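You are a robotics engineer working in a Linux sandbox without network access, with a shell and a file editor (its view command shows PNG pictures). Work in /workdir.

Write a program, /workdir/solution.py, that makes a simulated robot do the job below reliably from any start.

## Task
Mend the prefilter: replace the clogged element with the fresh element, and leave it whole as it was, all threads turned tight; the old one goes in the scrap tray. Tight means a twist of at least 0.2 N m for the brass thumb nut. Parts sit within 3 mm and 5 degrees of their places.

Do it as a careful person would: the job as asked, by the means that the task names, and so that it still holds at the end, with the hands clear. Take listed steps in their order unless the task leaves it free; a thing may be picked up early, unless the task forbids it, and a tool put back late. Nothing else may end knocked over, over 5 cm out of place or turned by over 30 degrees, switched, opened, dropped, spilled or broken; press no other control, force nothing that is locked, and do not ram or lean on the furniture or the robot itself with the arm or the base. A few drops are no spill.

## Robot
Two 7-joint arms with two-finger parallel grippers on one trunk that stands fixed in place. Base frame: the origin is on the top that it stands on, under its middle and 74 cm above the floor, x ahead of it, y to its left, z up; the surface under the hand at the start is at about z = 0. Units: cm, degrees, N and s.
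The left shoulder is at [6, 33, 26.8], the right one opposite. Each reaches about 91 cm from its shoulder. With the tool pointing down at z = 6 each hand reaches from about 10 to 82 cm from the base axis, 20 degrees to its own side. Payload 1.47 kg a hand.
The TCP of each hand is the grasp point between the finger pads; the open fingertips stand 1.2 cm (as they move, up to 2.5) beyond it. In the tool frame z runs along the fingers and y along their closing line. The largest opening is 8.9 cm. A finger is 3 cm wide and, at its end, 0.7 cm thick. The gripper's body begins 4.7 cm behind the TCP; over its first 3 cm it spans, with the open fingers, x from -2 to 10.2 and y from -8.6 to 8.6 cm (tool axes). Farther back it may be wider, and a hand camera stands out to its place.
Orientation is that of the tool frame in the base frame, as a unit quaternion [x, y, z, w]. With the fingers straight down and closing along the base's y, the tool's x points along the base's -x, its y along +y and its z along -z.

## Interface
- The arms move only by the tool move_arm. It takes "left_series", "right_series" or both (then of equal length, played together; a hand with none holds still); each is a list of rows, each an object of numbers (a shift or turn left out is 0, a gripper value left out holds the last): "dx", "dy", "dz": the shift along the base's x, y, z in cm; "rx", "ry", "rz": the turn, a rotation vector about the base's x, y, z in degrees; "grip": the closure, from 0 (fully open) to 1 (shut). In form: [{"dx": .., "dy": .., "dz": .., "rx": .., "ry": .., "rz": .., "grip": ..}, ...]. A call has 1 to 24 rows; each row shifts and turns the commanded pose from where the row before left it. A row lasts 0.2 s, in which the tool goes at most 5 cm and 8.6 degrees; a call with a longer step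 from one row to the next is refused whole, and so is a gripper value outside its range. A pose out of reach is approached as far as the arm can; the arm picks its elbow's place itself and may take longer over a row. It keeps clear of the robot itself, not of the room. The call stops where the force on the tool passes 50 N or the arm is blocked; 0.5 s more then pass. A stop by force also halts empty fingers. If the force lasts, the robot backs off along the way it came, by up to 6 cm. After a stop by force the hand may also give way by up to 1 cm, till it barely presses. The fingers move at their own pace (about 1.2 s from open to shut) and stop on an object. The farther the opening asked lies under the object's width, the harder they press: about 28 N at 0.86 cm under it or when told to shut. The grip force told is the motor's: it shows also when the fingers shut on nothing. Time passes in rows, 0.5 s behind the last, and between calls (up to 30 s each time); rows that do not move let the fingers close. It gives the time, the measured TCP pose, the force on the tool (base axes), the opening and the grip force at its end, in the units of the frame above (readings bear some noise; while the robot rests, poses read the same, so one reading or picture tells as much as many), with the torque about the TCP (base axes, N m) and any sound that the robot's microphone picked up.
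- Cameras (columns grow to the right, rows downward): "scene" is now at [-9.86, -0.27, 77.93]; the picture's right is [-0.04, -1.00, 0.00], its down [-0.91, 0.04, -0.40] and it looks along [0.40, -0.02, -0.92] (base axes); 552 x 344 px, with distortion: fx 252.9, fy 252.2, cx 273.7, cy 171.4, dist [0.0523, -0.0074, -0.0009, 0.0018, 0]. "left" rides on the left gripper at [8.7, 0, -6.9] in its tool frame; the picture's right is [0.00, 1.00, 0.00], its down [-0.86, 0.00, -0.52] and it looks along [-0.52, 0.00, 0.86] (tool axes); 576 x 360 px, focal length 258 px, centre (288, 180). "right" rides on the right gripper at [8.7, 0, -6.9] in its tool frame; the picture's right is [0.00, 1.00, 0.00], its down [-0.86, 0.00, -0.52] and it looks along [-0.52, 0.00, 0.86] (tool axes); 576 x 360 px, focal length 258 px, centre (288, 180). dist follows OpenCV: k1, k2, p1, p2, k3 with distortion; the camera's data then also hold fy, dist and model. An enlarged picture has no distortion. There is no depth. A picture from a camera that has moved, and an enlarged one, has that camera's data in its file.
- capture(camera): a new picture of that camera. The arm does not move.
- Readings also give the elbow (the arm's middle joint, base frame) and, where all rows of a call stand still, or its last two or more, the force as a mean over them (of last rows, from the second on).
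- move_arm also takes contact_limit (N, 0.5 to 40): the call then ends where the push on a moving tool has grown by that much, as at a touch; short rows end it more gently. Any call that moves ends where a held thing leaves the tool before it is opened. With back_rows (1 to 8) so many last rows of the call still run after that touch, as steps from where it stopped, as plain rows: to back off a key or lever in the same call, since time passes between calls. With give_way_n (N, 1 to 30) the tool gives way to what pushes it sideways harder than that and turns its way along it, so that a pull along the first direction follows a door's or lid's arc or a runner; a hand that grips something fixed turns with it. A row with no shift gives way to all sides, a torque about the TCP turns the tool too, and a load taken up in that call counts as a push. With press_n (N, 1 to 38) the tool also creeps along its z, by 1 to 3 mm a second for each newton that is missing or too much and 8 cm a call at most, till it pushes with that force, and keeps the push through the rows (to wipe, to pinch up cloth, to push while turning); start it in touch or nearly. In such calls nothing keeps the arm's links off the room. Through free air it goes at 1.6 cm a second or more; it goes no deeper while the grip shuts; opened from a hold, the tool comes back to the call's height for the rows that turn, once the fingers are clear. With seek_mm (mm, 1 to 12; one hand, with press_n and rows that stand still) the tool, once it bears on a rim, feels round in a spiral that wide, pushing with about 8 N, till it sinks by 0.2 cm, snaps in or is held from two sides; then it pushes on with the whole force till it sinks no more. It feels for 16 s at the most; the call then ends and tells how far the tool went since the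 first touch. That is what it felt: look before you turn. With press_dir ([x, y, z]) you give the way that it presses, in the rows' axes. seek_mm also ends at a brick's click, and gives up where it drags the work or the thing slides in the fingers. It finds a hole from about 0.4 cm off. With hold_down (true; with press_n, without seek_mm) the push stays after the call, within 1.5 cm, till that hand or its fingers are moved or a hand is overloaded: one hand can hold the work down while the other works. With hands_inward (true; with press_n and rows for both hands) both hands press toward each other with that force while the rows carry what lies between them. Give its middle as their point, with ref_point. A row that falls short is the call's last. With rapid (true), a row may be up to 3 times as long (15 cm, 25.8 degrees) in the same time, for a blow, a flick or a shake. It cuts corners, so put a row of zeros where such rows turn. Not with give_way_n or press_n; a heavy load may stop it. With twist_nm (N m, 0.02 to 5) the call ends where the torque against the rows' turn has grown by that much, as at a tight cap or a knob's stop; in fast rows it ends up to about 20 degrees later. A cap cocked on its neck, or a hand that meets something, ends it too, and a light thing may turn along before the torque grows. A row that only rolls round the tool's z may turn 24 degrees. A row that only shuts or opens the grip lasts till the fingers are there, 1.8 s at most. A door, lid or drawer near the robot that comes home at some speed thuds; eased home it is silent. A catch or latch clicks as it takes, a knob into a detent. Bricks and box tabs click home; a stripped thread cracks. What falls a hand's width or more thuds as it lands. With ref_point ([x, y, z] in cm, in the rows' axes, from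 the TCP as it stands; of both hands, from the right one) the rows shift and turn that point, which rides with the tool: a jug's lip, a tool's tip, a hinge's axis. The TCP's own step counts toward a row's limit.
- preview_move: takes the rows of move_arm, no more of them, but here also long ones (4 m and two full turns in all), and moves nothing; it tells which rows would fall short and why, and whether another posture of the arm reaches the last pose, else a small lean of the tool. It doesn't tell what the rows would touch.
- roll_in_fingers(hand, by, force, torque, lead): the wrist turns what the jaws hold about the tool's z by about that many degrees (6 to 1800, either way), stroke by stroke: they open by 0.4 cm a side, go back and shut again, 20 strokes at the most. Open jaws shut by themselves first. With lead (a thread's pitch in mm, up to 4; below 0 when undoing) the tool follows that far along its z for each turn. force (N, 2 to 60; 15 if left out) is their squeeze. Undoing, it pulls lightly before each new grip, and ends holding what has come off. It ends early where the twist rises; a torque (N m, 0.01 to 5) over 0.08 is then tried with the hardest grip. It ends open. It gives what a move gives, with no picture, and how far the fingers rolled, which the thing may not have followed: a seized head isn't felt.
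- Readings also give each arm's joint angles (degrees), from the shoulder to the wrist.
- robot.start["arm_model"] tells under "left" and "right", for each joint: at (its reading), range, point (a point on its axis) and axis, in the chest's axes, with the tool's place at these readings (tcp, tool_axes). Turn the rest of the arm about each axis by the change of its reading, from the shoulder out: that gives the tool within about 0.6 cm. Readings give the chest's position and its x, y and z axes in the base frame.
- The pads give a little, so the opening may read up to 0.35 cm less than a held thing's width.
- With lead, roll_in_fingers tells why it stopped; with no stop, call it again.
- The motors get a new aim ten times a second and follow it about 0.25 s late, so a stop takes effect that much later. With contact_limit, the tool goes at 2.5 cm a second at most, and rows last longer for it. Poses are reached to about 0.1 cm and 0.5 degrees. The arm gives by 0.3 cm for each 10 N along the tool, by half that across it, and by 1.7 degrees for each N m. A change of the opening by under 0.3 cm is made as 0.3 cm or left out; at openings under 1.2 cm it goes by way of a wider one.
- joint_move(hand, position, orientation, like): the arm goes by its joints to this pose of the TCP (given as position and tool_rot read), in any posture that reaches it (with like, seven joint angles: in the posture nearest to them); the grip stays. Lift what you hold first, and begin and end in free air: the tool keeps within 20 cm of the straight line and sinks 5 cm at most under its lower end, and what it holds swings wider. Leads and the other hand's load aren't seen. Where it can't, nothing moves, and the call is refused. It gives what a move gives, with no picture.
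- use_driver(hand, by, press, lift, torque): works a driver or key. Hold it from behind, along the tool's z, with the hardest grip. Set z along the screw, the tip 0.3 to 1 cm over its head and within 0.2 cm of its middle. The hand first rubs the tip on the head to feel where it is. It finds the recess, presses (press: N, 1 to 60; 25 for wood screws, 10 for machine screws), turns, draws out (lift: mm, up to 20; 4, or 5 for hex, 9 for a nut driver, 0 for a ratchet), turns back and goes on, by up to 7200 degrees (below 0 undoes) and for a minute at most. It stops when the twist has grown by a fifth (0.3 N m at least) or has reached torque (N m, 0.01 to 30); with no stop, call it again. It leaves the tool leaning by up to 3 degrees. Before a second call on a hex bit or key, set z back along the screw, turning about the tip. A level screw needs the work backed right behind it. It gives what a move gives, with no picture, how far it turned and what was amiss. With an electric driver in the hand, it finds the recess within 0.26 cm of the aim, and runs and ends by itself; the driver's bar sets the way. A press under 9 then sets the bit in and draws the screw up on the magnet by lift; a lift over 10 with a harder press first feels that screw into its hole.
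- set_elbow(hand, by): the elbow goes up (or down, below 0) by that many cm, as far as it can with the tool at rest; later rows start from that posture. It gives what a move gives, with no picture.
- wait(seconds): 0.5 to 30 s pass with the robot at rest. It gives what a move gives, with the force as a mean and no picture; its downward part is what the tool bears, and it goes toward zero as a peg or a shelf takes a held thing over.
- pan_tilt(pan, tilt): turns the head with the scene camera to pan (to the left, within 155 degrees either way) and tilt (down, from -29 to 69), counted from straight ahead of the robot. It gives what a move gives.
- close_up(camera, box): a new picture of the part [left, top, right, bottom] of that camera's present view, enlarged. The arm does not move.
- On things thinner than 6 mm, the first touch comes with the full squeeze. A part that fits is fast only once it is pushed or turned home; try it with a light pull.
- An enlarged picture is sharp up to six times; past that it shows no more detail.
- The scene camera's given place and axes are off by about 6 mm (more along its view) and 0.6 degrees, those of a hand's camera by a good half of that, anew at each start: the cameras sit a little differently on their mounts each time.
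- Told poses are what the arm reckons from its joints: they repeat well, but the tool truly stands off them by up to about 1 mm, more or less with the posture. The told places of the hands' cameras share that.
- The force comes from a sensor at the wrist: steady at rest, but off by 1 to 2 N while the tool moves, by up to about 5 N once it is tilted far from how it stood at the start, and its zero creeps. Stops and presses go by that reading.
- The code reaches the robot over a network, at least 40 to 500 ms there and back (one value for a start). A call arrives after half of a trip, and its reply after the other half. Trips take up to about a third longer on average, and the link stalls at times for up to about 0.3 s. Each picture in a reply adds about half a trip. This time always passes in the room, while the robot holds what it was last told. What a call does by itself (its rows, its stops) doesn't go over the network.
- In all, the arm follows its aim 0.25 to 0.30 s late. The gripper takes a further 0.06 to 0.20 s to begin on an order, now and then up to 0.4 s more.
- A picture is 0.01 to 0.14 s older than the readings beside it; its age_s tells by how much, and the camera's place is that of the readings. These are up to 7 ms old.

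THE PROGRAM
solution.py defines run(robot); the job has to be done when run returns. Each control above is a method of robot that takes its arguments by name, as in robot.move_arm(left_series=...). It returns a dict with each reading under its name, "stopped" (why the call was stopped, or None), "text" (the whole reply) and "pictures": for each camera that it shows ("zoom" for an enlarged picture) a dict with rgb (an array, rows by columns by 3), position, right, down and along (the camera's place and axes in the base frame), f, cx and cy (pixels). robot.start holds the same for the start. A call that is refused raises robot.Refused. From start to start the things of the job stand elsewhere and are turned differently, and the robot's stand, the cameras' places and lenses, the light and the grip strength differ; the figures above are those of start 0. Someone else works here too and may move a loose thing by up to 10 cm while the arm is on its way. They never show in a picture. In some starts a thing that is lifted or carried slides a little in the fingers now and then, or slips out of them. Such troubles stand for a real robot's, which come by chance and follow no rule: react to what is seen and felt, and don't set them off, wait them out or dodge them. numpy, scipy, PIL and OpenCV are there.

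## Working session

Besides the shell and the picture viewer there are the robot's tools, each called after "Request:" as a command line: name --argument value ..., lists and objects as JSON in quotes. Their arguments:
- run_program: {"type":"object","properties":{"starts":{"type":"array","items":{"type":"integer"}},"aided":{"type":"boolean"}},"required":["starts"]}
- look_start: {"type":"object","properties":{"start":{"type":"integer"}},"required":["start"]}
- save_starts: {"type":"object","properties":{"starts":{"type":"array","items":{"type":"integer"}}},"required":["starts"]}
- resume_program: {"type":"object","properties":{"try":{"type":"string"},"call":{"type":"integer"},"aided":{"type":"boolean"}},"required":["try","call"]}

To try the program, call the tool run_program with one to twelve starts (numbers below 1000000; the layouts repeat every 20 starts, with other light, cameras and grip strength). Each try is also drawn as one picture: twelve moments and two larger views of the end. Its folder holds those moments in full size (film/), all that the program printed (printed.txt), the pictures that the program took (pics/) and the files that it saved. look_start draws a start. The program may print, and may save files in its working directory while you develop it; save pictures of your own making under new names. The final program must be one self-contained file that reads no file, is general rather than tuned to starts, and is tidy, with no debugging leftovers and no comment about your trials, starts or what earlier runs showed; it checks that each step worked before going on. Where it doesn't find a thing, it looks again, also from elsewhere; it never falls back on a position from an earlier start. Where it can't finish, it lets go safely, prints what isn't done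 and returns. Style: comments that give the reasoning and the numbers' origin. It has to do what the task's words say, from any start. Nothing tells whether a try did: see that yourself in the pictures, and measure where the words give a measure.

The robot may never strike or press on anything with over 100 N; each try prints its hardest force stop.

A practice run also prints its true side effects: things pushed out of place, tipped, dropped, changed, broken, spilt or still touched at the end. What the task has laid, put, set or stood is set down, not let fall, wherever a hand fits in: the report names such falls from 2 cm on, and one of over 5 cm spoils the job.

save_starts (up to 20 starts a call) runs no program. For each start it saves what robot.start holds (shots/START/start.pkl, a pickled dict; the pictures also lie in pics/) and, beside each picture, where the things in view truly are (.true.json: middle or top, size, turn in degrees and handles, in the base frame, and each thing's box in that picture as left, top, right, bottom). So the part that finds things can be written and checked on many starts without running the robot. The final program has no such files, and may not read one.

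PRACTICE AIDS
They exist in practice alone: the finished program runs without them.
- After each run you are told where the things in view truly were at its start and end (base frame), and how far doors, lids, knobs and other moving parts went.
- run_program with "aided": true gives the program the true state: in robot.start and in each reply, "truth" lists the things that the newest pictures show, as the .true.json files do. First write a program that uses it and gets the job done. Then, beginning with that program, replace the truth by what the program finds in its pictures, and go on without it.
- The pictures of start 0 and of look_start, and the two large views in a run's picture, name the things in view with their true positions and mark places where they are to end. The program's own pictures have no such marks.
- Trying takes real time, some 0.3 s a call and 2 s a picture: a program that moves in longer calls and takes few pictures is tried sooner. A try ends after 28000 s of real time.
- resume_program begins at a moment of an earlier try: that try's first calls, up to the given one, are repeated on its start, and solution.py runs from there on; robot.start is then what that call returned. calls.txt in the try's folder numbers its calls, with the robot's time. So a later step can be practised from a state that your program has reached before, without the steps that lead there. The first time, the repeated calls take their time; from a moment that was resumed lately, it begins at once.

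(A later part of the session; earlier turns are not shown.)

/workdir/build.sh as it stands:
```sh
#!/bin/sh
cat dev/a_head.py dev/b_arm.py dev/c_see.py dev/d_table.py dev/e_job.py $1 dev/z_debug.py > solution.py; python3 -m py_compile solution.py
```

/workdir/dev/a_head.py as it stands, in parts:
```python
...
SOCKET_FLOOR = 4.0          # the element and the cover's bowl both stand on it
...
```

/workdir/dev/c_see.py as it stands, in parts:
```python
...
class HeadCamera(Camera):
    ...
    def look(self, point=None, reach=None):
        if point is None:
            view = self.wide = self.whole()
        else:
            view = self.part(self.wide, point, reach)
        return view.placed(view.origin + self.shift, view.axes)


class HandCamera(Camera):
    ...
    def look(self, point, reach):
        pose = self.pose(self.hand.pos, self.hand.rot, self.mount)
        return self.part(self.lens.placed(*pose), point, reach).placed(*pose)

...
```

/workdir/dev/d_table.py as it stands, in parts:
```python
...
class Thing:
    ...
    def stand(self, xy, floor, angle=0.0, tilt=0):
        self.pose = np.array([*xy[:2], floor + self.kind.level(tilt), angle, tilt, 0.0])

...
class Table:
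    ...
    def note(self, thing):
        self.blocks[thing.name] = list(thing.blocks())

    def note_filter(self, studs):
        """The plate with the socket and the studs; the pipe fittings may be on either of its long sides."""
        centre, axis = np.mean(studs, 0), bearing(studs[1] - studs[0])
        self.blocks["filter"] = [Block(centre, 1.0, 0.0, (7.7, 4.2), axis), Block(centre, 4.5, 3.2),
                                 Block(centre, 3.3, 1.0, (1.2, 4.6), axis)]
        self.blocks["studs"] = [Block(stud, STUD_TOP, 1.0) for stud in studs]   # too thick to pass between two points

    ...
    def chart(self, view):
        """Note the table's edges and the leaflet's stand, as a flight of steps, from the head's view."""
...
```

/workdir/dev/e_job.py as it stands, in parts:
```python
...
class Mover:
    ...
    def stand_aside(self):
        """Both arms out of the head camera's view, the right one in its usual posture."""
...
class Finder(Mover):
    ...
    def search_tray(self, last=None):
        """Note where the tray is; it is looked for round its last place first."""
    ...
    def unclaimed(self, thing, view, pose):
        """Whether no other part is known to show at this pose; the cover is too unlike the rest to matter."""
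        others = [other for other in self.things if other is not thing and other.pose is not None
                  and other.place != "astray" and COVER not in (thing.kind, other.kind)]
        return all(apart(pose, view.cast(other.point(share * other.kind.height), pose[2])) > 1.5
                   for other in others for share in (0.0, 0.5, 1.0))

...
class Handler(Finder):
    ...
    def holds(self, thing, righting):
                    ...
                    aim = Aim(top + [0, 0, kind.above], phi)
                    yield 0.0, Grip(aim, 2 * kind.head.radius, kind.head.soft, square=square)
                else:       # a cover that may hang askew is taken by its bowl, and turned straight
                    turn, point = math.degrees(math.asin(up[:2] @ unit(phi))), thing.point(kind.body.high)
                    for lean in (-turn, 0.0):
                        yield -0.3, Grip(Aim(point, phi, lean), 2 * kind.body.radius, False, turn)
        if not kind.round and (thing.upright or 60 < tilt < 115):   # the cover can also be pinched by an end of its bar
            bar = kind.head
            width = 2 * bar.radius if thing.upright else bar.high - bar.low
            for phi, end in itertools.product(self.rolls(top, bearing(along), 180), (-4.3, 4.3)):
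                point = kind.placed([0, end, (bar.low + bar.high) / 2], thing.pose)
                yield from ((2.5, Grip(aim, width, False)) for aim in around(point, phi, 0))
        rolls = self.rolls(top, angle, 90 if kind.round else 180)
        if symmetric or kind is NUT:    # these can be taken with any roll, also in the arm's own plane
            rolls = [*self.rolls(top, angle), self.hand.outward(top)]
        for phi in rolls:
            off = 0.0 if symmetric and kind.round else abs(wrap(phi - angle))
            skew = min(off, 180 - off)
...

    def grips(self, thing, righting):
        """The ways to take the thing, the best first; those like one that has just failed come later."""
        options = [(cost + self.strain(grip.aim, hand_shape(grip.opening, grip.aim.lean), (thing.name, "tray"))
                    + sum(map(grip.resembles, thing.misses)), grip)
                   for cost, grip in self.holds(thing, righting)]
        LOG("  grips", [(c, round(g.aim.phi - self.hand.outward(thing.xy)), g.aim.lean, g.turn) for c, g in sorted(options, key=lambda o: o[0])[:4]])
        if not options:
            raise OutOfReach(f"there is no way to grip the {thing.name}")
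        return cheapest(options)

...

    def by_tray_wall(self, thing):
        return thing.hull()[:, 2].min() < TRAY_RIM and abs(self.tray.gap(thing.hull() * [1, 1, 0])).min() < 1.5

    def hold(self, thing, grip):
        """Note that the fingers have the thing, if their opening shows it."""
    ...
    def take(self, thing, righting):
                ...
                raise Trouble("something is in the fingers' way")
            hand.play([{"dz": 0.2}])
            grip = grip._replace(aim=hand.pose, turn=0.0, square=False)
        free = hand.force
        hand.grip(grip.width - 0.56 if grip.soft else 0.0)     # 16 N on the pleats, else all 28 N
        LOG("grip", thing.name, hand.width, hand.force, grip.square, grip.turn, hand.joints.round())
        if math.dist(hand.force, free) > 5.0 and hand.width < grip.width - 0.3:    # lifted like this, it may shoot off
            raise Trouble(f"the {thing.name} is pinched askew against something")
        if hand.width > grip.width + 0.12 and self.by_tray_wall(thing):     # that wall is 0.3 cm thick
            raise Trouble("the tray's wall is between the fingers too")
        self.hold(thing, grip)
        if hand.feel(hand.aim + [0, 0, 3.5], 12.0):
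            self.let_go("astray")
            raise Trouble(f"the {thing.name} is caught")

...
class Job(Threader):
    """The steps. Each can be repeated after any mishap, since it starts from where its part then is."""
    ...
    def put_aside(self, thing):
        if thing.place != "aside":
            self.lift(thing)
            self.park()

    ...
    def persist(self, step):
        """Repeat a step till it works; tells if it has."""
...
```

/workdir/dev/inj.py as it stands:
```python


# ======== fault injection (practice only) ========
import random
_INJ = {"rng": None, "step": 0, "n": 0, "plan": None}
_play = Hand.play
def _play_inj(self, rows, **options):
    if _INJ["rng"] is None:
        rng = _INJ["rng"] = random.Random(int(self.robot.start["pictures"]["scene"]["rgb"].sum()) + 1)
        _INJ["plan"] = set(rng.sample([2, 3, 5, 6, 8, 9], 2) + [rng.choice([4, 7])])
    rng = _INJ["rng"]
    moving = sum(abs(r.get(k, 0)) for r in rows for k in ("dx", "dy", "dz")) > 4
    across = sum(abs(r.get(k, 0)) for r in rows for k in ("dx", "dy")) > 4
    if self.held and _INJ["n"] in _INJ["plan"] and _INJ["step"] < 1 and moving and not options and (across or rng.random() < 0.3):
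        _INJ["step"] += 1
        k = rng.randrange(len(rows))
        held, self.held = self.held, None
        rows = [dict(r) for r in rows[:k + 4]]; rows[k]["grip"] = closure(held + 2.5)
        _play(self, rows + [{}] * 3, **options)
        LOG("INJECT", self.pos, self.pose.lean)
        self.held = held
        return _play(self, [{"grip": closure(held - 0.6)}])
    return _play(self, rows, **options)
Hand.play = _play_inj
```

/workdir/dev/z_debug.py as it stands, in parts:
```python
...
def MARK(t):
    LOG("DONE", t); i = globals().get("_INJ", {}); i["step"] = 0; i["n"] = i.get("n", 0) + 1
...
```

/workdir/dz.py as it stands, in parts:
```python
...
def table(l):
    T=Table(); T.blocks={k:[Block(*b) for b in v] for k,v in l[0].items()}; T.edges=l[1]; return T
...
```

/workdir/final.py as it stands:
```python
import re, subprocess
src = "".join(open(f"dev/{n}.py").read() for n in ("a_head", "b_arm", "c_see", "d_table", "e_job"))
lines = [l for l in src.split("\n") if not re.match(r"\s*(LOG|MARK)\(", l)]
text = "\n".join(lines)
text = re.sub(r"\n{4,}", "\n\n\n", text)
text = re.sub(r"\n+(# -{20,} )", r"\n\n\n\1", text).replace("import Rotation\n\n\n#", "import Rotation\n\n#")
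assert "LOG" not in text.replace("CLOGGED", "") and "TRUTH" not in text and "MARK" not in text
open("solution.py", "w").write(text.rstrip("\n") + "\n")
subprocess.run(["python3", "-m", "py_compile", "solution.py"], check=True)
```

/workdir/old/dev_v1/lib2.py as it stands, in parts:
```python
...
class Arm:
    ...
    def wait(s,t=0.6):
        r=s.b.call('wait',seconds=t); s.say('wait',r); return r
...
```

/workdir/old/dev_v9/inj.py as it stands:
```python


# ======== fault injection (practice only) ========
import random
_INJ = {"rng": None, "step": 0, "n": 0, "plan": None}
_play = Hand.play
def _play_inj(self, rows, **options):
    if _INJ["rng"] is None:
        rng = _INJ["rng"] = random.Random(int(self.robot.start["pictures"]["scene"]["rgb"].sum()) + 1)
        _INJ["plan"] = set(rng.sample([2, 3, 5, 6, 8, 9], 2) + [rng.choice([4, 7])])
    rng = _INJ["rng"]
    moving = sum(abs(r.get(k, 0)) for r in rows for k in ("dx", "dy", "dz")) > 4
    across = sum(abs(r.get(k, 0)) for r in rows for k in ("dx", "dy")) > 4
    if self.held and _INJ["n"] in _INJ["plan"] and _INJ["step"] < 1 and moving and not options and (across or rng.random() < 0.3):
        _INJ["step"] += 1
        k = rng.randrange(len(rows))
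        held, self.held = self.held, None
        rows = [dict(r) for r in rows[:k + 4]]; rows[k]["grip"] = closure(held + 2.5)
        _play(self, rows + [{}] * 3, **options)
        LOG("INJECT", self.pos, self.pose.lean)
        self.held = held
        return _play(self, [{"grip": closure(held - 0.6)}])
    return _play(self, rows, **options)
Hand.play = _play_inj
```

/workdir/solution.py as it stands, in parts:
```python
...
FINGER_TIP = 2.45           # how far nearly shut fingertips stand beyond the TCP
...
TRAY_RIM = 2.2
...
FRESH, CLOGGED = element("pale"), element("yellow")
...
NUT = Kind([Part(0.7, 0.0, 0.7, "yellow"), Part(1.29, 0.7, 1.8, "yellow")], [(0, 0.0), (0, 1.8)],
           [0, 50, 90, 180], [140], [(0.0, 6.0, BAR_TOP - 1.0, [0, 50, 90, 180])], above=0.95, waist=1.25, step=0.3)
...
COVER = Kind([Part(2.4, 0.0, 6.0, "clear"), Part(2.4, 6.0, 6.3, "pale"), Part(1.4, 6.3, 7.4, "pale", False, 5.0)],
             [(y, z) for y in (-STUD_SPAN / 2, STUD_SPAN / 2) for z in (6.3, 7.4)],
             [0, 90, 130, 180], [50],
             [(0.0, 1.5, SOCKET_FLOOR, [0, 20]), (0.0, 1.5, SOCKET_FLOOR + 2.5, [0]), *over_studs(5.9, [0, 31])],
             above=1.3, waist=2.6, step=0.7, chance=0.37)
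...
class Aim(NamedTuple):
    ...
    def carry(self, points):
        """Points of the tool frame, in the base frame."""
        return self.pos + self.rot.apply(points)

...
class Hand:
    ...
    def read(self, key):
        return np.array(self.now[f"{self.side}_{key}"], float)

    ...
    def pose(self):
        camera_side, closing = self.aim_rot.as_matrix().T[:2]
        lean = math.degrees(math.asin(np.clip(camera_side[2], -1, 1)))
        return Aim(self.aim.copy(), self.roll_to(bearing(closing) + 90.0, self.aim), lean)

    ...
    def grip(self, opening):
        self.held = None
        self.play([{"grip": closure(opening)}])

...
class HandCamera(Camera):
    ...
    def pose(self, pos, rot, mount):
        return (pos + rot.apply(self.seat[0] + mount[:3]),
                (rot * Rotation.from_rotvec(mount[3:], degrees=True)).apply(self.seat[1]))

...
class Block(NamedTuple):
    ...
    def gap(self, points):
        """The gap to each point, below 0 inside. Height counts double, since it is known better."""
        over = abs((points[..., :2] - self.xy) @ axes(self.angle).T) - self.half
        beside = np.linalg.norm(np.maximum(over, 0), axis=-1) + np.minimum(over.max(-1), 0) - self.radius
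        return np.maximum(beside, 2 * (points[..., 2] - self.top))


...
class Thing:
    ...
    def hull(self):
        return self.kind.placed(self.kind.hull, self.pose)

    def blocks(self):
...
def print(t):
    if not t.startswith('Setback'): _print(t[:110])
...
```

View /workdir/pics/m.png

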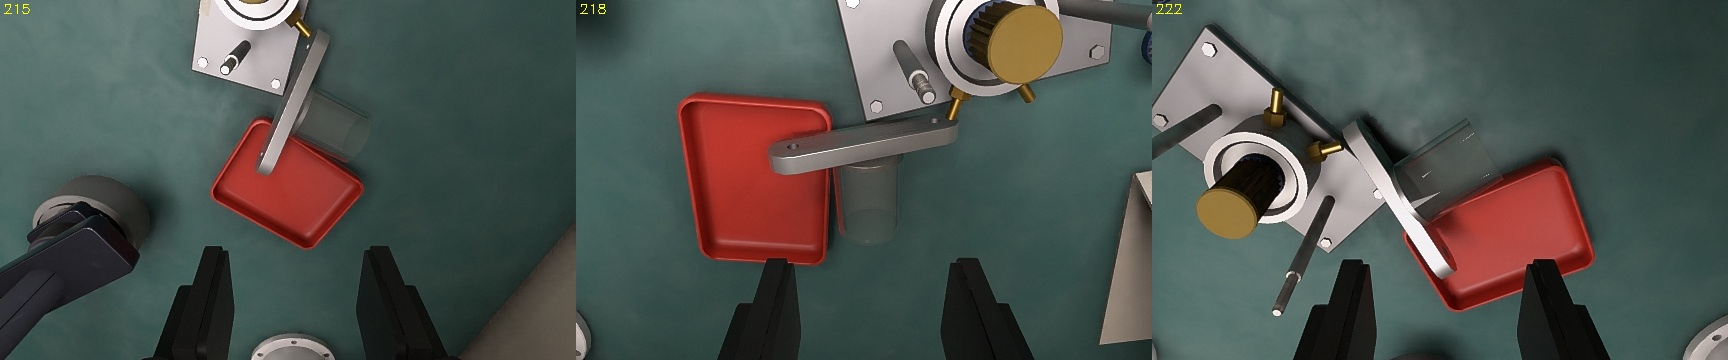

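```bash
cd /workdir && python3 - <<'E'
p='dev/e_job.py'
s=open(p).read()
def rep(old,new):
    global s
    assert s.count(old)==1,old
    s=s.replace(old,new)
rep('''    def by_tray_wall(self, thing):
        return thing.hull()[:, 2].min() < TRAY_RIM and abs(self.tray.gap(thing.hull() * [1, 1, 0])).min() < 1.5

''','')
rep('''        if hand.width > grip.width + 0.12 and self.by_tray_wall(thing):     # that wall is 0.3 cm thick
''','''        if hand.width > grip.width + 0.04 and self.astride(grip):   # the thing alone reads its width at the most
''')
rep('''    def grips(self, thing, righting):
''','''    def astride(self, grip):
        """Whether a wall of the tray may get between the fingers, so that the tray would be lifted along."""
        line = grip.aim.carry([(0, share * grip.opening, FINGER_TIP) for share in np.linspace(-0.5, 0.5, 15)])
        return min(wall.gap(line).min() for wall in self.table.blocks["tray walls"]) < 0.4

    def grips(self, thing, righting):
''')
rep('''                    + sum(map(grip.resembles, thing.misses)), grip)
''','''                    + 3.0 * self.astride(grip) + sum(map(grip.resembles, thing.misses)), grip)
''')
rep('''            width = 2 * bar.radius if thing.upright else bar.high - bar.low
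''','''            width = 0.2 + (2 * bar.radius if thing.upright else bar.high - bar.low)     # it may be caught askew
''')
rep('''        """Whether no other part is known to show at this pose; the cover is too unlike the rest to matter."""
        others = [other for other in self.things if other is not thing and other.pose is not None
                  and other.place != "astray" and COVER not in (thing.kind, other.kind)]
''','''        """Whether no other part is known to show at this pose. A smaller one, or the cover, cannot pass for it."""
        others = [other for other in self.things if other is not thing and other.pose is not None
                  and other.place != "astray" and thing.kind.size <= other.kind.size < COVER.size]
''')
open(p,'w').write(s)
E
./build.sh dev/inj.py; python3 -c "
import solution as S
print(S.NUT.size,S.FRESH.size,S.CLOGGED.size,S.COVER.size)"; awk 'length>120' dev/*.py | grep -v LOG | head
```

```text
1.5729272074701994 2.968164415931166 2.968164415931166 7.392563831310488
    if self.held and _INJ["n"] in _INJ["plan"] and _INJ["step"] < 1 and moving and not options and (across or rng.random() < 0.3):
    if self.held and _INJ["n"] in _INJ["plan"] and _INJ["step"] < 1 and moving and not options and (across or rng.random() < 0.3):
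    if self.held and _INJ["n"] in _INJ["plan"] and _INJ["step"] < 1 and moving and not options and (across or rng.random() < 0.3):
        c = [x for x in robot.capture(camera="right").get("truth", []) if t.name.split()[0] in x["name"] and "centre" in x]
            J.stand_aside(); x = [y for y in robot.capture(camera="scene")["truth"] if t.name.split()[0] in y["name"] and "centre" in y]
            if J.table.room(np.c_[o, np.zeros(len(o))], but=(t.name,)) > 3.5 and apart(xy, SHOULDER["left"]) > 22: return xy
            phi = J.go_over(J.centre, t.grip_z, J.opening(t), J.roll_choices(J.centre, J.axis if t.kind is COVER else None), but=(t.name,))
            h.play([{"dx": rng.uniform(-1.5, 1.5), "dy": rng.uniform(-1.5, 1.5), "grip": 0.3}] * 1 + [{"dx": 1.0}] * 2); raise Trouble("dropped")
        e = h.read("elbow"); _print(t, h.pos.round(), round(h.pose.phi), "J", h.joints.round(), "elbow", e.round(), "gap", round((72 - e[0] + e[1]) / 2 ** .5, 1))
    def say(t): print(t, h.pos, h.force, h.now["stopped"], [l for l in h.now["text"].split("\n") if not l.startswith(("left","right","chest","head","time"))])
```

```bash
cd /workdir && cat dev/r1.py dev/z_debug.py; grep -n "studs\|survey\|put_down" runs/066_start373/log.txt | head -5 | cut -c1-250;  grep -n "studs\|survey\|put_down" runs/066_start371/log.txt | head -6| cut -c1-250
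```

```text
# ======== resume harness (practice only) ========
def run(robot):
    robot.start.update(robot.wait(seconds=1))
    robot.start["pictures"] = {s: robot.capture(camera=s)["pictures"][s] for s in ("left", "right")}
    job = Job(robot)
    job.studs = [np.array(s) for s in STUDS]; job.cameras[job.right].mount = np.array(MOUNT); job.head.shift += SHIFT
    job.right.grip(4.4); job.stand_aside()
    job.first_view = job.head.look(); job.table.chart(job.first_view); job.table.note_filter(job.studs)
    for nut, stud in zip(job.nuts, job.studs): nut.stand(stud, BAR_TOP)
    for thing in (job.cover, job.old): thing.stand(job.centre, SOCKET_FLOOR, job.axis - 90)
    job.fresh.stand(np.array(FRESH_AT), 0.0)
    for thing in job.things: job.table.note(thing)
    job.search_tray()
    job.nuts[0].stand(np.array(NUT_AT), 0.0); job.nuts[0].place = "astray"
    print(str(job.persist(lambda: job.put_aside(job.nuts[0])))); MARK("end")
    job.persist(job.regroup); job.persist(job.stand_aside)
STUDS, MOUNT, SHIFT = ([19.59, 3.28], [26.35, 10.05]), [0.35, 0.10, -0.25, -0.10, 0.17, 0.02], [0.32, -0.68, 0.0]
FRESH_AT, NUT_AT = [32.6, 2.6], [3.9, 24.4]


# ======== development only ========
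import pickle
np.set_printoptions(suppress=True, precision=2, linewidth=220)
_LOG, _DATA, _STATE = [], [], {"calls": 0, "truth": [], "time": 0}
def _fmt(a):
    if isinstance(a, (float, np.floating)): return f"{a:.2f}"
    if isinstance(a, np.ndarray): return "[" + " ".join(_fmt(float(x)) for x in a.ravel()) + "]"
    if isinstance(a, (list, tuple)): return "(" + " ".join(_fmt(x) for x in a) + ")"
    return str(a)[:600]
def LOG(*a):
    _LOG.append(f"{_STATE['calls']:4d} {_STATE['time']:6.1f} " + " ".join(_fmt(x) for x in a))
def MARK(t):
    LOG("DONE", t); i = globals().get("_INJ", {}); i["step"] = 0; i["n"] = i.get("n", 0) + 1
def TRUTH(thing, xy):
    c = [t for t in _STATE["truth"] if thing.name.split()[-1 if thing.kind is NUT else 0] in t["name"] and "centre" in t]
    if not c: return "TRUE none"
    t = min(c, key=lambda t: apart(t["centre"], xy)); return ("TRUE", t["centre"], t["yaw"], t["tilt"])
def _keep(f):
    def g(self, *a, **k):
        v = f(self, *a, **k)
        jpg = cv2.imencode(".jpg", np.uint8(v.rgb)[..., ::-1], [cv2.IMWRITE_JPEG_QUALITY, 96, cv2.IMWRITE_JPEG_SAMPLING_FACTOR, cv2.IMWRITE_JPEG_SAMPLING_FACTOR_444])[1]
        _DATA.append((_STATE["calls"], dict(rgb=jpg, position=v.origin, right=v.axes[0], down=v.axes[1], along=v.axes[2], f=v.focus[0], fy=v.focus[1], cx=v.centre[0], cy=v.centre[1], dist=v.dist), _STATE["truth"]))
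        return v
    return g
HandCamera.look, HeadCamera.look = _keep(HandCamera.look), _keep(HeadCamera.look)
class _Spy:
    def __init__(self, robot): self._r, self.start, self.Refused = robot, robot.start, robot.Refused
    def __getattr__(self, name):
        def f(**k):
            _STATE["calls"] += 1
            r = getattr(self._r, name)(**k)
            _STATE["time"] = r.get("time", _STATE["time"])
            if name in ("capture", "close_up"):
                _STATE["truth"] = r.get("truth", [])
            elif name == "preview_move":
                if "every row is in reach" not in r["text"]: LOG("   ? preview", r["text"].replace("\n", " ")[:200])
            else:
                e = [l for l in r["text"].split("\n") if not l.startswith(("left", "right_", "right joints", "chest", "head", "time")) or "out of reach" in l]
                e = [l for l in e if "as was asked" not in l and "amount asked" not in l and not (name == "set_elbow") and "as at a touch" not in l and "stops so far" not in l and "hardest press" not in l]
                el = r.get("right_elbow")
                if el is not None and _STATE.get("table") and _STATE["table"].wall_gaps(np.array(el)) < 11.5: LOG("   ! elbow     gap", _STATE["table"].wall_gaps(np.array(el)))
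                if el is not None and el[2] < 40: LOG("   ! elbow low", el, r.get("right_joint angles"))
                if e: LOG("   !", name, " | ".join(l[:130] for l in e))
            return r
        return f
_run = run
_ti = Table.__init__
def _ti2(self): _ti(self); _STATE["table"] = self
Table.__init__ = _ti2
_print = print
def print(t):
    if not t.startswith('Setback'): _print(t[:110])
def run(robot):
    import traceback
    spy = _STATE["robot"] = _Spy(robot)
    try:
        _run(spy)
    except Exception:
        LOG(traceback.format_exc()[-900:].replace("\n", " / ")); print(traceback.format_exc()[-500:])
    open("log.txt", "w").write("\n".join(_LOG) + "\n")
    pickle.dump(_DATA, open("data.pkl", "wb"))
7:  33   44.4 studs ([23.13 6.85] [29.94 13.62]) 0.02 10 [-0.35 -0.44 0.39 -0.09 0.00 0.33] 9.60
12:  40   52.5 survey [26.54 10.23] 44.81 ([20.81 -5.83] 0.40 0.00 [6.50 5.00] 110.14) [37.85 16.00 2.50 0.00 0.00 0.00] [0.39 0.04 0.00]
17:  81  173.8 put_down first nut right [29.50 25.50 0.90] -0.02 0.00 0.11 [57.00 46.00 14.00 86.00 -13.00 50.00 8.00] 0.08
23: 126  302.6 put_down second nut right [37.00 24.00 0.90] 0.03 0.00 0.11 [63.00 49.00 -2.00 79.00 2.00 52.00 -1.00] 0.20
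79: 242  537.9 put_down cover left [40.00 -7.50 2.40] 0.15 -29.41 0 [23.00 33.00 29.00 112.00 -22.00 42.00 -14.00] 4.93
7:  32   43.1 studs ([23.13 6.89] [29.91 13.67]) 0.01 10 [-0.28 0.17 0.32 -0.08 0.10 0.21] 9.59
12:  39   51.0 survey [26.52 10.28] 45.00 ([17.35 -11.55] 0.40 0.00 [6.50 5.00] 45.00) [14.85 10.60 2.50 0.00 0.00 0.00] [0.39 0.15 0.00]
74: 190  359.4 put_down first nut left [14.50 0.00 1.12] 0.01 14.28 -25 [21.00 27.00 52.00 130.00 -18.00 59.00 26.00] 4.97
82: 241  502.8 put_down second nut right [25.00 -3.00 0.90] -0.03 -15.00 0.26 [46.00 4.00 11.00 153.00 -2.00 23.00 17.00] 1.71
89: 259  536.9 put_down cover right [38.50 19.50 3.70] 0.01 0.00 0.00 [54.00 37.00 5.00 89.00 -4.00 54.00 2.00] 0.56
```

```bash
cd /workdir && cat > dev/r2.py <<'E'

# ======== resume harness (practice only) ========
CASES = {
 371: dict(studs=([23.13, 6.89], [29.91, 13.67]), mount=[-0.28, 0.17, 0.32, -0.08, 0.10, 0.21], shift=[0.39, 0.15, 0], fresh=[14.85, 10.6],
           nuts=([14.5, 0.0], [25.0, -3.0]), cover=([38.5, 19.5], -32.0), lost="old", at=[21.3, -4.6]),
 373: dict(studs=([23.13, 6.85], [29.94, 13.62]), mount=[-0.35, -0.44, 0.39, -0.09, 0.00, 0.33], shift=[0.39, 0.04, 0], fresh=[37.85, 16.0],
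           nuts=([29.5, 25.5], [37.0, 24.0]), cover=None, lost="cover", at=[27, -1.6]),
}
def run(robot):
    robot.start.update(robot.wait(seconds=1))
    robot.start["pictures"] = {s: robot.capture(camera=s)["pictures"][s] for s in ("left", "right")}
    C = CASES[CASE]
    job = Job(robot)
    job.studs = [np.array(s) for s in C["studs"]]; job.cameras[job.right].mount = np.array(C["mount"]); job.head.shift += C["shift"]
    job.right.grip(4.4); job.stand_aside()
    job.first_view = job.head.look(); job.table.chart(job.first_view); job.table.note_filter(job.studs)
    for nut, xy in zip(job.nuts, C["nuts"]): nut.stand(np.array(xy), 0.0); nut.place = "aside"
    for thing in (job.cover, job.old): thing.stand(job.centre, SOCKET_FLOOR, job.axis - 90)
    if C["cover"]: job.cover.stand(np.array(C["cover"][0]), 0.0, C["cover"][1]); job.cover.place = "aside"
    job.fresh.stand(np.array(C["fresh"]), 0.0)
    t = getattr(job, C["lost"]); t.stand(np.array(C["at"]), 0.0); t.place = "astray"
    for thing in job.things:
        if thing is not t: job.table.note(thing)
    job.search_tray()
    print(str(job.persist(job.scrap if t is job.old else lambda: job.put_aside(t)))); MARK("end")
    job.persist(job.regroup); job.persist(job.stand_aside)
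E
(cat dev/r2.py; echo "CASE = 371") > /tmp/r.py; ./build.sh /tmp/r.py; sed -n 272,276p runs/066_start371/calls.txt; sed -n 145,149p runs/066_start373/calls.txt
```

```text
272 558.0 s move_arm
273 560.4 s move_arm
274 561.9 s move_arm
275 563.1 s move_arm
276 563.5 s preview_move
145 330.6 s move_arm
146 332.8 s move_arm
147 334.3 s move_arm
148 335.6 s move_arm
149 336.1 s preview_move
```

Request:
resume_program --try "066_start371" --call 275 --aided true

```text
start 371: the program ran to its end; ended at 660 s after 71 calls; force stops 0; side effects: none; picture: runs/067_start371/film.png
truly, at the start (base frame, cm): fresh element middle [14.8, 10.8, 2.5], turned 179.0 degrees; filter cover middle [26.5, 10.2, 7.7], turned -135.0 degrees; brass thumb nut middle [29.9, 13.6, 12.3], turned -135.0 degrees; brass thumb nut middle [23.1, 6.9, 12.3], turned -135.0 degrees; clogged element middle [26.5, 10.2, 6.5], turned -135.0 degrees; scrap top [17.3, -11.7, 0.4], turned -135.0 degrees; leaflet middle [50.9, 6.6, 13.3], turned -127.0 degrees; scrap tray middle [17.3, -11.7, 1.1], turned -135.0 degrees
truly, at the end (base frame, cm): fresh element middle [13.0, 11.4, 2.5], turned 172.0 degrees; filter cover middle [38.5, 19.5, 3.7], turned -122.0 degrees; brass thumb nut middle [25.0, -3.0, 0.9], turned -139.0 degrees; brass thumb nut middle [14.4, 0.0, 1.1], turned -133.0 degrees; clogged element middle [17.4, -11.7, 2.0], turned 44.0 degrees; scrap top [17.3, -11.7, 0.4], turned -135.0 degrees; scrap tray middle [17.3, -11.7, 1.1], turned -135.0 degrees; leaflet middle [50.9, 6.6, 13.3], turned -127.0 degrees
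True
```

```bash
cd /workdir && (cat dev/r2.py; echo "CASE = 373") > /tmp/r.py; ./build.sh /tmp/r.py
```

```text
(no output)
```

Request:
resume_program --try "066_start373" --call 148 --aided true

```text
start 373: the program ran to its end; ended at 670 s after 162 calls; force stops 0; side effects: none; picture: runs/068_start373/film.png
truly, at the start (base frame, cm): fresh element middle [37.7, 16.0, 2.5], turned 89.0 degrees; filter cover middle [26.5, 10.2, 7.7], turned -135.0 degrees; brass thumb nut middle [29.9, 13.6, 12.3], turned -135.0 degrees; brass thumb nut middle [23.1, 6.9, 12.3], turned -135.0 degrees; clogged element middle [26.5, 10.2, 6.5], turned -135.0 degrees; scrap top [21.1, -6.0, 0.4], turned 110.0 degrees; scrap tray middle [21.1, -6.0, 1.1], turned 110.0 degrees
truly, at the end (base frame, cm): fresh element middle [37.7, 16.0, 2.5], turned 89.0 degrees; filter cover middle [35.7, -1.1, 2.4], turned 47.0 degrees; brass thumb nut middle [37.0, 24.1, 0.9], turned -119.0 degrees; brass thumb nut middle [29.4, 25.5, 0.9], turned -130.0 degrees; clogged element middle [26.5, 10.2, 6.5], turned -135.0 degrees; scrap top [19.8, -6.5, 0.4], turned 117.0 degrees; scrap tray middle [19.8, -6.5, 1.1], turned 117.0 degrees
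True
```

```bash
cd /workdir && grep -v "guesses\|repose" runs/068_start373/log.txt | cut -c1-200 | head -90
```

```text
   9  343.4 leaflet [65.10 15.10 -139.80]
  10  343.4 tray ([19.51 -6.47] 115.97)
  11  343.4 go_over 0 ([31.00 -1.60 20.79] 0.00 0.00) z 20.79 2
  14  347.3 go_over 0 ([25.00 1.86 20.79] 120.00 0.00) z 20.79 2
  17  352.2 examine cover right 0.12 [25.78 -1.50 2.63 129.16 89.46 7.52] (TRUE (26.00 -1.60 2.70) -142.00 85) ((0.11 90) (-0.01 123) (-0.02 130) (-0.09 177) (-0.10 180) (-0.11 130) (-0.13 90))
  17  352.2   grips ((5.93 -19 0 0.00) (7.95 71 25 0) (8.46 71 45 0) (8.67 -109 -25 0))
  18  352.2 go_over 0 ([20.46 -1.77 3.20] 39.16 0) z 17.30 2
  24  374.4 TROUBLE something is in the fingers' way
  27  378.5 go_over 0 ([22.64 0.89 26.00] 67.00 0.00) z 26.00 2
  30  381.8 tray ([20.13 -6.01] 116.57)
  31  381.8 go_over 0 ([24.61 2.32 20.79] 107.00 0.00) z 20.79 2
  34  384.2 go_over 0 ([29.68 -2.40 20.79] -13.00 0.00) z 20.79 2
  37  389.2 examine cover right 0.13 [26.00 -1.44 2.33 126.58 87.67 15.11] (TRUE (26.00 -1.50 2.70) -143.00 85) ((0.12 87) (0.01 131) (-0.01 61) (-0.01 62) (-0.10 130) (-0.11 180) (-0.14 180))
  37  389.2   grips ((6.86 -21 0 0.00) (8.28 69 25 0) (8.49 69 45 0) (9.06 -111 0 0))
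  38  389.2 go_over 0 ([20.67 -1.48 3.20] 36.58 0) z 17.30 2
  42  410.7 TROUBLE something is in the fingers' way
  49  420.4 go_over 0 ([24.84 0.46 26.00] 54.00 0.00) z 26.00 2
  51  423.9 tray ([20.33 -6.01] 116.57)
  52  423.9 go_over 0 ([24.37 2.21 20.79] 114.00 0.00) z 20.79 2
  55  427.1 go_over 0 ([29.98 -1.86 20.79] -6.00 0.00) z 20.79 2
  58  432.9 examine cover right 0.12 [25.81 -1.36 2.45 127.66 87.67 6.98] (TRUE (26.10 -1.50 2.70) -143.00 85) ((0.12 90) (0.00 130) (-0.02 60) (-0.03 58) (-0.11 131) (-0.11 178) (-0.14 179))
  58  432.9   grips ((7.90 -20 0 0.00) (7.92 70 25 0) (8.23 70 45 0) (8.81 -110 -25 0))
  59  432.9 go_over 0 ([20.48 -1.50 3.20] 37.66 0) z 17.30 2
  63  452.9 TROUBLE something is in the fingers' way
  70  462.5 go_over 0 ([24.21 0.99 26.00] 61.00 0.00) z 26.00 2
  72  465.3 tray ([20.25 -5.95] 116.57)
  73  465.3 go_over 0 ([23.75 2.07 20.79] 121.00 0.00) z 20.79 2
  76  468.4 go_over 0 ([29.81 -1.29 20.79] 1.00 0.00) z 20.79 2
  79  473.3 examine cover right 0.14 [25.96 -1.38 2.33 127.30 88.84 13.95] (TRUE (26.10 -1.40 2.70) -144.00 85) ((0.13 88) (0.13 89) (0.01 67) (-0.01 125) (-0.02 62) (-0.10 180) (-0.12 180))
  85  492.4   grips ((6.01 -83 0 0.00) (7.90 7 0 0) (8.14 7 -25 0) (9.50 97 0 0.00))
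  86  492.4 go_over 0 ([20.63 -1.48 3.20] -142.70 0) z 17.30 2
  90  506.5 TROUBLE something is in the fingers' way
  98  524.2 go_over 0 ([23.25 1.47 26.00] 68.00 0.00) z 26.00 2
 100  527.3 tray ([20.21 -5.87] 116.57)
 101  527.3 go_over 0 ([24.72 2.43 20.79] 108.00 0.00) z 20.79 2
 104  529.9 go_over 0 ([29.87 -2.21 20.79] -12.00 0.00) z 20.79 2
 107  535.0 examine cover right 0.12 [25.96 -1.47 2.40 126.58 87.67 12.79] (TRUE (26.10 -1.40 2.70) -144.00 85) ((0.12 88) (-0.00 62) (-0.01 130) (-0.01 31) (-0.01 63) (-0.11 180) (-0.12 172))
 108  535.0 go_over 0 ([25.96 -1.47 7.25] -45.00 0) z 17.30 2
 112  556.8 drag [25.96 -1.47] [0.97 0.26 0.00] ([25.96 -1.47 7.25] -45.00 0) [3.56 1.02 0.02] [-0.40 -0.50 2.50] (0.47 0.59 0.62 0.65 0.65)
 114  559.6 go_over 0 ([29.87 -2.31 20.79] -12.00 0.00) z 20.79 2
 118  562.8 go_over 0 ([24.72 2.33 20.79] 108.00 0.00) z 20.79 2
 121  567.9 examine cover right 0.14 [28.67 -0.60 2.18 124.80 90.00 9.30] (TRUE (28.80 -0.60 2.40) -146.00 89) ((0.14 90) (0.05 131) (0.05 130) (-0.01 64) (-0.08 90) (-0.08 180) (-0.12 186))
 122  567.9 go_over 0 ([27.44 3.20 20.79] 108.00 0.00) z 20.79 2
 125  579.4 go_over 0 ([32.59 -1.43 20.79] -12.00 0.00) z 20.79 2
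 128  584.3 examine cover right 0.12 [28.52 -0.75 2.15 125.34 90.00 8.14] (TRUE (28.80 -0.60 2.40) -146.00 89) ((0.11 90) (0.07 122) (0.06 127) (-0.03 64) (-0.08 179) (-0.09 1) (-0.16 62))
 128  584.3   grips ((4.38 70 25 0) (4.78 70 45 0) (5.05 -110 0 0) (5.28 -110 -25 0))
 129  584.3 go_over 0 ([29.49 -1.78 3.12] 124.80 25) z 30.00 2
 137  617.9 grip cover 4.67 [0.50 -0.70 0.20] False 0 [40.00 9.00 5.00 146.00 51.00 31.00 -125.00]
 143  630.0 go_over 0 ([34.45 -0.52 3.12] -43.12 25) z 30.00 2
 150  652.7 put_down cover right [35.50 -1.50 2.40] 0.02 -91.91 25 [59.00 18.00 -1.00 131.00 -38.00 42.00 132.00] 0.01
 156  662.9 DONE end
```

```bash
cd /workdir && cp -r dev old/dev_v10 && python3 final.py && awk 'length>120' solution.py; python3 unused.py; wc -l solution.py; grep -n -i "trial\|start [0-9]\|earlier run\|debug\|truth" solution.py; cp solution.py old/final_v4.py
```

```text
never read: ['_', 'run']
no docstring: ['pixels', 'shows', 'blocks', 'fit_element']
1881 solution.py
642:                trial = score(pose + sign * move)
643:                if trial > best + 1e-4:
644:                    best, pose = trial, pose + sign * move
```

Request:
run_program --starts '[400,401,402,403,404,405,406,407,408,409,410,411]'

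```text
start 400: the program ran to its end; ended at 1740 s after 890 calls; force stops 0; side effects: none; picture: runs/069_start400/film.png
truly, at the start (base frame, cm): fresh element middle [31.3, 3.0, 2.5], turned 113.0 degrees; filter cover middle [26.5, 10.2, 7.7], turned -135.0 degrees; brass thumb nut middle [29.9, 13.6, 12.3], turned -135.0 degrees; brass thumb nut middle [23.1, 6.9, 12.3], turned -135.0 degrees; clogged element middle [26.5, 10.2, 6.5], turned -135.0 degrees; scrap top [17.3, -11.7, 0.4], turned -135.0 degrees; scrap tray middle [17.3, -11.7, 1.1], turned -135.0 degrees; leaflet middle [65.2, 19.3, 13.3], turned -156.0 degrees
truly, at the end (base frame, cm): fresh element middle [26.5, 10.2, 6.5], turned -158.0 degrees; filter cover middle [26.5, 10.3, 7.7], turned -135.0 degrees; brass thumb nut middle [29.9, 13.6, 12.3], turned 70.0 degrees; brass thumb nut middle [23.1, 6.9, 12.3], turned -48.0 degrees; clogged element middle [17.5, -11.5, 2.9], turned -54.0 degrees; scrap top [17.3, -11.6, 0.4], turned -135.0 degrees; scrap tray middle [17.3, -11.6, 1.1], turned -135.0 degrees
Setback: it slipped out of the fingers
Setback: it slipped out of the fingers
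Setback: it slipped out of the fingers
Setback: it slipped out of the fingers
Setback: it slipped out of the fingers
The filter is mended.

start 401: the program ran to its end; ended at 1060 s after 563 calls; force stops 0; side effects: none; picture: runs/069_start401/film.png
truly, at the start (base frame, cm): fresh element middle [19.2, 19.4, 2.5], turned 123.0 degrees; filter cover middle [26.5, 10.2, 7.7], turned -135.0 degrees; brass thumb nut middle [29.9, 13.6, 12.3], turned -135.0 degrees; brass thumb nut middle [23.1, 6.9, 12.3], turned -135.0 degrees; scrap top [17.3, -11.7, 0.4], turned -135.0 degrees; leaflet middle [66.2, 17.5, 13.3], turned -120.0 degrees
truly, at the end (base frame, cm): fresh element middle [26.5, 10.2, 6.5], turned 106.0 degrees; filter cover middle [26.5, 10.3, 7.7], turned -135.0 degrees; brass thumb nut middle [29.9, 13.6, 12.3], turned -59.0 degrees; brass thumb nut middle [23.1, 6.9, 12.3], turned -67.0 degrees; clogged element middle [17.5, -11.5, 2.9], turned -58.0 degrees; scrap top [17.3, -11.6, 0.4], turned -135.0 degrees; scrap tray middle [17.3, -11.6, 1.1], turned -135.0 degrees
Setback: it slipped out of the fingers
The filter is mended.

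start 402: the program ran to its end; ended at 944 s after 498 calls; force stops 0; side effects: none; picture: runs/069_start402/film.png
truly, at the start (base frame, cm): fresh element middle [17.3, 5.1, 2.5], turned 15.0 degrees; filter cover middle [26.5, 10.2, 7.7], turned -135.0 degrees; brass thumb nut middle [29.9, 13.6, 12.3], turned -135.0 degrees; brass thumb nut middle [23.1, 6.9, 12.3], turned -135.0 degrees; clogged element middle [26.5, 10.2, 6.5], turned -135.0 degrees; scrap top [17.3, -11.7, 0.4], turned -135.0 degrees; leaflet middle [56.8, 7.0, 13.3], turned -145.0 degrees; scrap tray middle [17.3, -11.7, 1.1], turned -135.0 degrees
truly, at the end (base frame, cm): fresh element middle [26.6, 10.3, 6.5], turned -93.0 degrees; filter cover middle [26.6, 10.2, 7.7], turned -135.0 degrees; brass thumb nut middle [29.9, 13.6, 12.3], turned -101.0 degrees; brass thumb nut middle [23.1, 6.9, 12.3], turned 95.0 degrees; clogged element middle [17.3, -11.6, 2.9], turned -58.0 degrees; scrap top [17.3, -11.7, 0.4], turned -135.0 degrees; scrap tray middle [17.3, -11.7, 1.1], turned -135.0 degrees
The filter is mended.

start 403: the program ran to its end; ended at 1133 s after 608 calls; force stops 0; side effects: none; picture: runs/069_start403/film.png
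truly, at the start (base frame, cm): fresh element middle [32.2, 0.4, 2.5], turned -172.0 degrees; filter cover middle [26.5, 10.3, 7.7], turned -135.0 degrees; brass thumb nut middle [29.9, 13.6, 12.3], turned -135.0 degrees; brass thumb nut middle [23.1, 6.9, 12.3], turned -135.0 degrees; clogged element middle [26.5, 10.3, 6.5], turned -135.0 degrees; scrap top [17.3, -11.7, 0.4], turned -135.0 degrees; leaflet middle [55.4, 2.8, 13.3], turned -135.0 degrees
truly, at the end (base frame, cm): fresh element middle [26.5, 10.2, 6.5], turned 156.0 degrees; filter cover middle [26.5, 10.2, 7.7], turned -136.0 degrees; brass thumb nut middle [29.9, 13.6, 12.3], turned -60.0 degrees; brass thumb nut middle [23.1, 6.9, 12.3], turned -60.0 degrees; clogged element middle [17.4, -11.6, 2.9], turned -57.0 degrees; scrap top [17.3, -11.6, 0.4], turned -135.0 degrees; scrap tray middle [17.3, -11.6, 1.1], turned -135.0 degrees
Setback: the cover is no longer where it was seen
The filter is mended.

start 404: the program ran to its end; ended at 1019 s after 488 calls; force stops 0; side effects: none; picture: runs/069_start404/film.png
truly, at the start (base frame, cm): fresh element middle [17.1, 0.8, 2.5], turned 151.0 degrees; filter cover middle [26.5, 10.2, 7.7], turned -135.0 degrees; brass thumb nut middle [29.9, 13.6, 12.3], turned -135.0 degrees; brass thumb nut middle [23.1, 6.9, 12.3], turned -135.0 degrees; clogged element middle [26.5, 10.2, 6.5], turned -135.0 degrees; scrap top [17.3, -11.7, 0.4], turned -135.0 degrees; scrap tray middle [17.3, -11.7, 1.1], turned -135.0 degrees
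truly, at the end (base frame, cm): fresh element middle [26.5, 10.2, 6.5], turned 128.0 degrees; filter cover middle [26.6, 10.3, 7.7], turned -135.0 degrees; brass thumb nut middle [29.9, 13.6, 12.3], turned -36.0 degrees; brass thumb nut middle [23.1, 6.9, 12.3], turned -96.0 degrees; clogged element middle [17.5, -11.6, 2.9], turned -54.0 degrees; scrap top [17.3, -11.6, 0.4], turned -135.0 degrees; scrap tray middle [17.3, -11.6, 1.1], turned -135.0 degrees
The filter is mended.

start 405: the program ran to its end; ended at 1554 s after 789 calls; force stops 0; side effects: none; picture: runs/069_start405/film.png
truly, at the start (base frame, cm): fresh element middle [35.4, 1.6, 2.5], turned 132.0 degrees; filter cover middle [33.6, 17.3, 7.7], turned -135.0 degrees; brass thumb nut middle [37.0, 20.7, 12.3], turned -135.0 degrees; brass thumb nut middle [30.2, 13.9, 12.3], turned -135.0 degrees; clogged element middle [33.6, 17.3, 6.5], turned -135.0 degrees; scrap top [24.4, -4.6, 0.4], turned -135.0 degrees; leaflet middle [59.5, 5.9, 13.3], turned -134.0 degrees; scrap tray middle [24.4, -4.6, 1.1], turned -135.0 degrees
truly, at the end (base frame, cm): fresh element middle [33.6, 17.3, 6.5], turned 54.0 degrees; filter cover middle [33.6, 17.4, 7.7], turned -136.0 degrees; brass thumb nut middle [37.0, 20.7, 12.3], turned 128.0 degrees; brass thumb nut middle [30.2, 13.9, 12.3], turned -29.0 degrees; clogged element middle [24.2, -4.3, 2.9], turned -63.0 degrees; scrap top [24.4, -4.6, 0.4], turned -135.0 degrees; scrap tray middle [24.4, -4.6, 1.1], turned -135.0 degrees
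Setback: it slipped out of the fingers
Setback: it slipped out of the fingers
Setback: it slipped out of the fingers
Setback: it slipped out of the fingers
Setback: it slipped out of the fingers
The filter is mended.

start 406: the program ran to its end; ended at 1084 s after 503 calls; force stops 0; side effects: none; picture: runs/069_start406/film.png
truly, at the start (base frame, cm): fresh element middle [33.3, 12.9, 2.5], turned -24.0 degrees; filter cover middle [23.0, 6.7, 7.7], turned -135.0 degrees; brass thumb nut middle [26.4, 10.1, 12.3], turned -135.0 degrees; brass thumb nut middle [19.6, 3.3, 12.3], turned -135.0 degrees; clogged element middle [23.0, 6.7, 6.5], turned -135.0 degrees; scrap top [13.4, -10.5, 0.4], turned -148.0 degrees; scrap tray middle [13.4, -10.5, 1.1], turned -148.0 degrees; leaflet middle [60.8, 10.7, 13.3], turned -126.0 degrees
truly, at the end (base frame, cm): fresh element middle [23.0, 6.7, 6.5], turned 5.0 degrees; filter cover middle [23.0, 6.7, 7.7], turned -135.0 degrees; brass thumb nut middle [26.4, 10.1, 12.3], turned -49.0 degrees; brass thumb nut middle [19.6, 3.3, 12.3], turned -55.0 degrees; clogged element middle [13.3, -10.4, 2.9], turned -93.0 degrees; scrap top [13.4, -10.5, 0.4], turned -148.0 degrees; scrap tray middle [13.4, -10.5, 1.1], turned -148.0 degrees
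The filter is mended.

start 407: the program ran to its end; ended at 862 s after 473 calls; force stops 0; side effects: none; picture: runs/069_start407/film.png
truly, at the start (base frame, cm): fresh element middle [16.4, 9.5, 2.5], turned 180.0 degrees; filter cover middle [26.5, 10.2, 7.7], turned -135.0 degrees; brass thumb nut middle [29.9, 13.6, 12.3], turned -135.0 degrees; brass thumb nut middle [23.1, 6.9, 12.3], turned -135.0 degrees; clogged element middle [26.5, 10.2, 6.5], turned -135.0 degrees; scrap top [15.9, -4.9, 0.4], turned -132.0 degrees; leaflet middle [58.0, 6.0, 13.3], turned -138.0 degrees
truly, at the end (base frame, cm): fresh element middle [26.5, 10.2, 6.5], turned 86.0 degrees; filter cover middle [26.5, 10.2, 7.7], turned -135.0 degrees; brass thumb nut middle [29.9, 13.6, 12.3], turned -108.0 degrees; brass thumb nut middle [23.1, 6.9, 12.3], turned -11.0 degrees; clogged element middle [15.9, -4.8, 2.9], turned -65.0 degrees; scrap top [15.9, -4.9, 0.4], turned -132.0 degrees; scrap tray middle [15.9, -4.9, 1.1], turned -132.0 degrees
The filter is mended.

start 408: the program ran to its end; ended at 933 s after 488 calls; force stops 0; side effects: none; picture: runs/069_start408/film.png
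truly, at the start (base frame, cm): fresh element middle [31.4, -1.1, 2.5], turned -61.0 degrees; filter cover middle [30.1, 13.8, 7.7], turned -135.0 degrees; brass thumb nut middle [33.4, 17.2, 12.3], turned -135.0 degrees; brass thumb nut middle [26.7, 10.4, 12.3], turned -135.0 degrees; clogged element middle [30.1, 13.8, 6.5], turned -135.0 degrees; scrap top [20.9, -8.1, 0.4], turned -135.0 degrees; leaflet middle [60.7, 11.5, 13.3], turned -144.0 degrees; scrap tray middle [20.9, -8.1, 1.1], turned -135.0 degrees
truly, at the end (base frame, cm): fresh element middle [30.0, 13.7, 6.5], turned -70.0 degrees; filter cover middle [30.0, 13.8, 7.7], turned -135.0 degrees; brass thumb nut middle [33.5, 17.2, 12.3], turned -101.0 degrees; brass thumb nut middle [26.7, 10.4, 12.3], turned -1.0 degrees; clogged element middle [20.9, -8.1, 2.9], turned -61.0 degrees; scrap top [20.9, -8.1, 0.4], turned -135.0 degrees; scrap tray middle [20.9, -8.1, 1.1], turned -135.0 degrees
The filter is mended.

start 409: the program ran to its end; ended at 964 s after 514 calls; force stops 0; side effects: none; picture: runs/069_start409/film.png
truly, at the start (base frame, cm): fresh element middle [27.4, -4.0, 2.5], turned -52.0 degrees; filter cover middle [26.5, 10.2, 7.7], turned -135.0 degrees; brass thumb nut middle [29.9, 13.6, 12.3], turned -135.0 degrees; brass thumb nut middle [23.1, 6.9, 12.3], turned -135.0 degrees; clogged element middle [26.5, 10.2, 6.5], turned -135.0 degrees; scrap top [17.3, -11.7, 0.4], turned -135.0 degrees; scrap tray middle [17.3, -11.7, 1.1], turned -135.0 degrees; leaflet middle [64.6, 17.2, 13.3], turned -125.0 degrees
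truly, at the end (base frame, cm): fresh element middle [26.5, 10.2, 6.5], turned -52.0 degrees; filter cover middle [26.5, 10.3, 7.7], turned -135.0 degrees; brass thumb nut middle [29.9, 13.6, 12.3], turned -89.0 degrees; brass thumb nut middle [23.1, 6.9, 12.3], turned -145.0 degrees; clogged element middle [17.5, -11.7, 2.9], turned -54.0 degrees; scrap top [17.3, -11.6, 0.4], turned -135.0 degrees; scrap tray middle [17.3, -11.6, 1.1], turned -135.0 degrees
The filter is mended.

start 410: the program ran to its end; ended at 914 s after 476 calls; force stops 0; side effects: none; picture: runs/069_start410/film.png
truly, at the start (base frame, cm): fresh element middle [11.3, 10.2, 2.5], turned 146.0 degrees; filter cover middle [33.6, 17.3, 7.7], turned -135.0 degrees; brass thumb nut middle [37.0, 20.7, 12.3], turned -135.0 degrees; brass thumb nut middle [30.2, 13.9, 12.3], turned -135.0 degrees; clogged element middle [33.6, 17.3, 6.5], turned -135.0 degrees; scrap top [24.4, -4.6, 0.4], turned -135.0 degrees; leaflet middle [56.4, 13.6, 13.3], turned -149.0 degrees; scrap tray middle [24.4, -4.6, 1.1], turned -135.0 degrees
truly, at the end (base frame, cm): fresh element middle [33.6, 17.4, 6.5], turned 67.0 degrees; filter cover middle [33.6, 17.3, 7.7], turned -135.0 degrees; brass thumb nut middle [37.0, 20.7, 12.3], turned -35.0 degrees; brass thumb nut middle [30.2, 13.9, 12.3], turned -81.0 degrees; clogged element middle [24.7, -4.5, 2.9], turned -63.0 degrees; scrap top [24.4, -4.6, 0.4], turned -135.0 degrees; scrap tray middle [24.4, -4.6, 1.1], turned -135.0 degrees
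The filter is mended.

start 411: the program ran to its end; ended at 867 s after 481 calls; force stops 0; side effects: none; picture: runs/069_start411/film.png
truly, at the start (base frame, cm): fresh element middle [14.8, 10.8, 2.5], turned 179.0 degrees; filter cover middle [26.5, 10.2, 7.7], turned -135.0 degrees; brass thumb nut middle [29.9, 13.6, 12.3], turned -135.0 degrees; brass thumb nut middle [23.1, 6.9, 12.3], turned -135.0 degrees; clogged element middle [26.5, 10.2, 6.5], turned -135.0 degrees; scrap top [17.3, -11.7, 0.4], turned -135.0 degrees; leaflet middle [50.9, 6.6, 13.3], turned -127.0 degrees
truly, at the end (base frame, cm): fresh element middle [26.5, 10.3, 6.5], turned 102.0 degrees; filter cover middle [26.5, 10.2, 7.7], turned -136.0 degrees; brass thumb nut middle [29.9, 13.6, 12.3], turned -85.0 degrees; brass thumb nut middle [23.1, 6.9, 12.3], turned -49.0 degrees; clogged element middle [17.4, -11.6, 2.9], turned -58.0 degrees; scrap top [17.3, -11.7, 0.4], turned -135.0 degrees; scrap tray middle [17.3, -11.7, 1.1], turned -135.0 degrees; leaflet middle [50.9, 6.6, 13.3], turned -127.0 degrees
The filter is mended.
```

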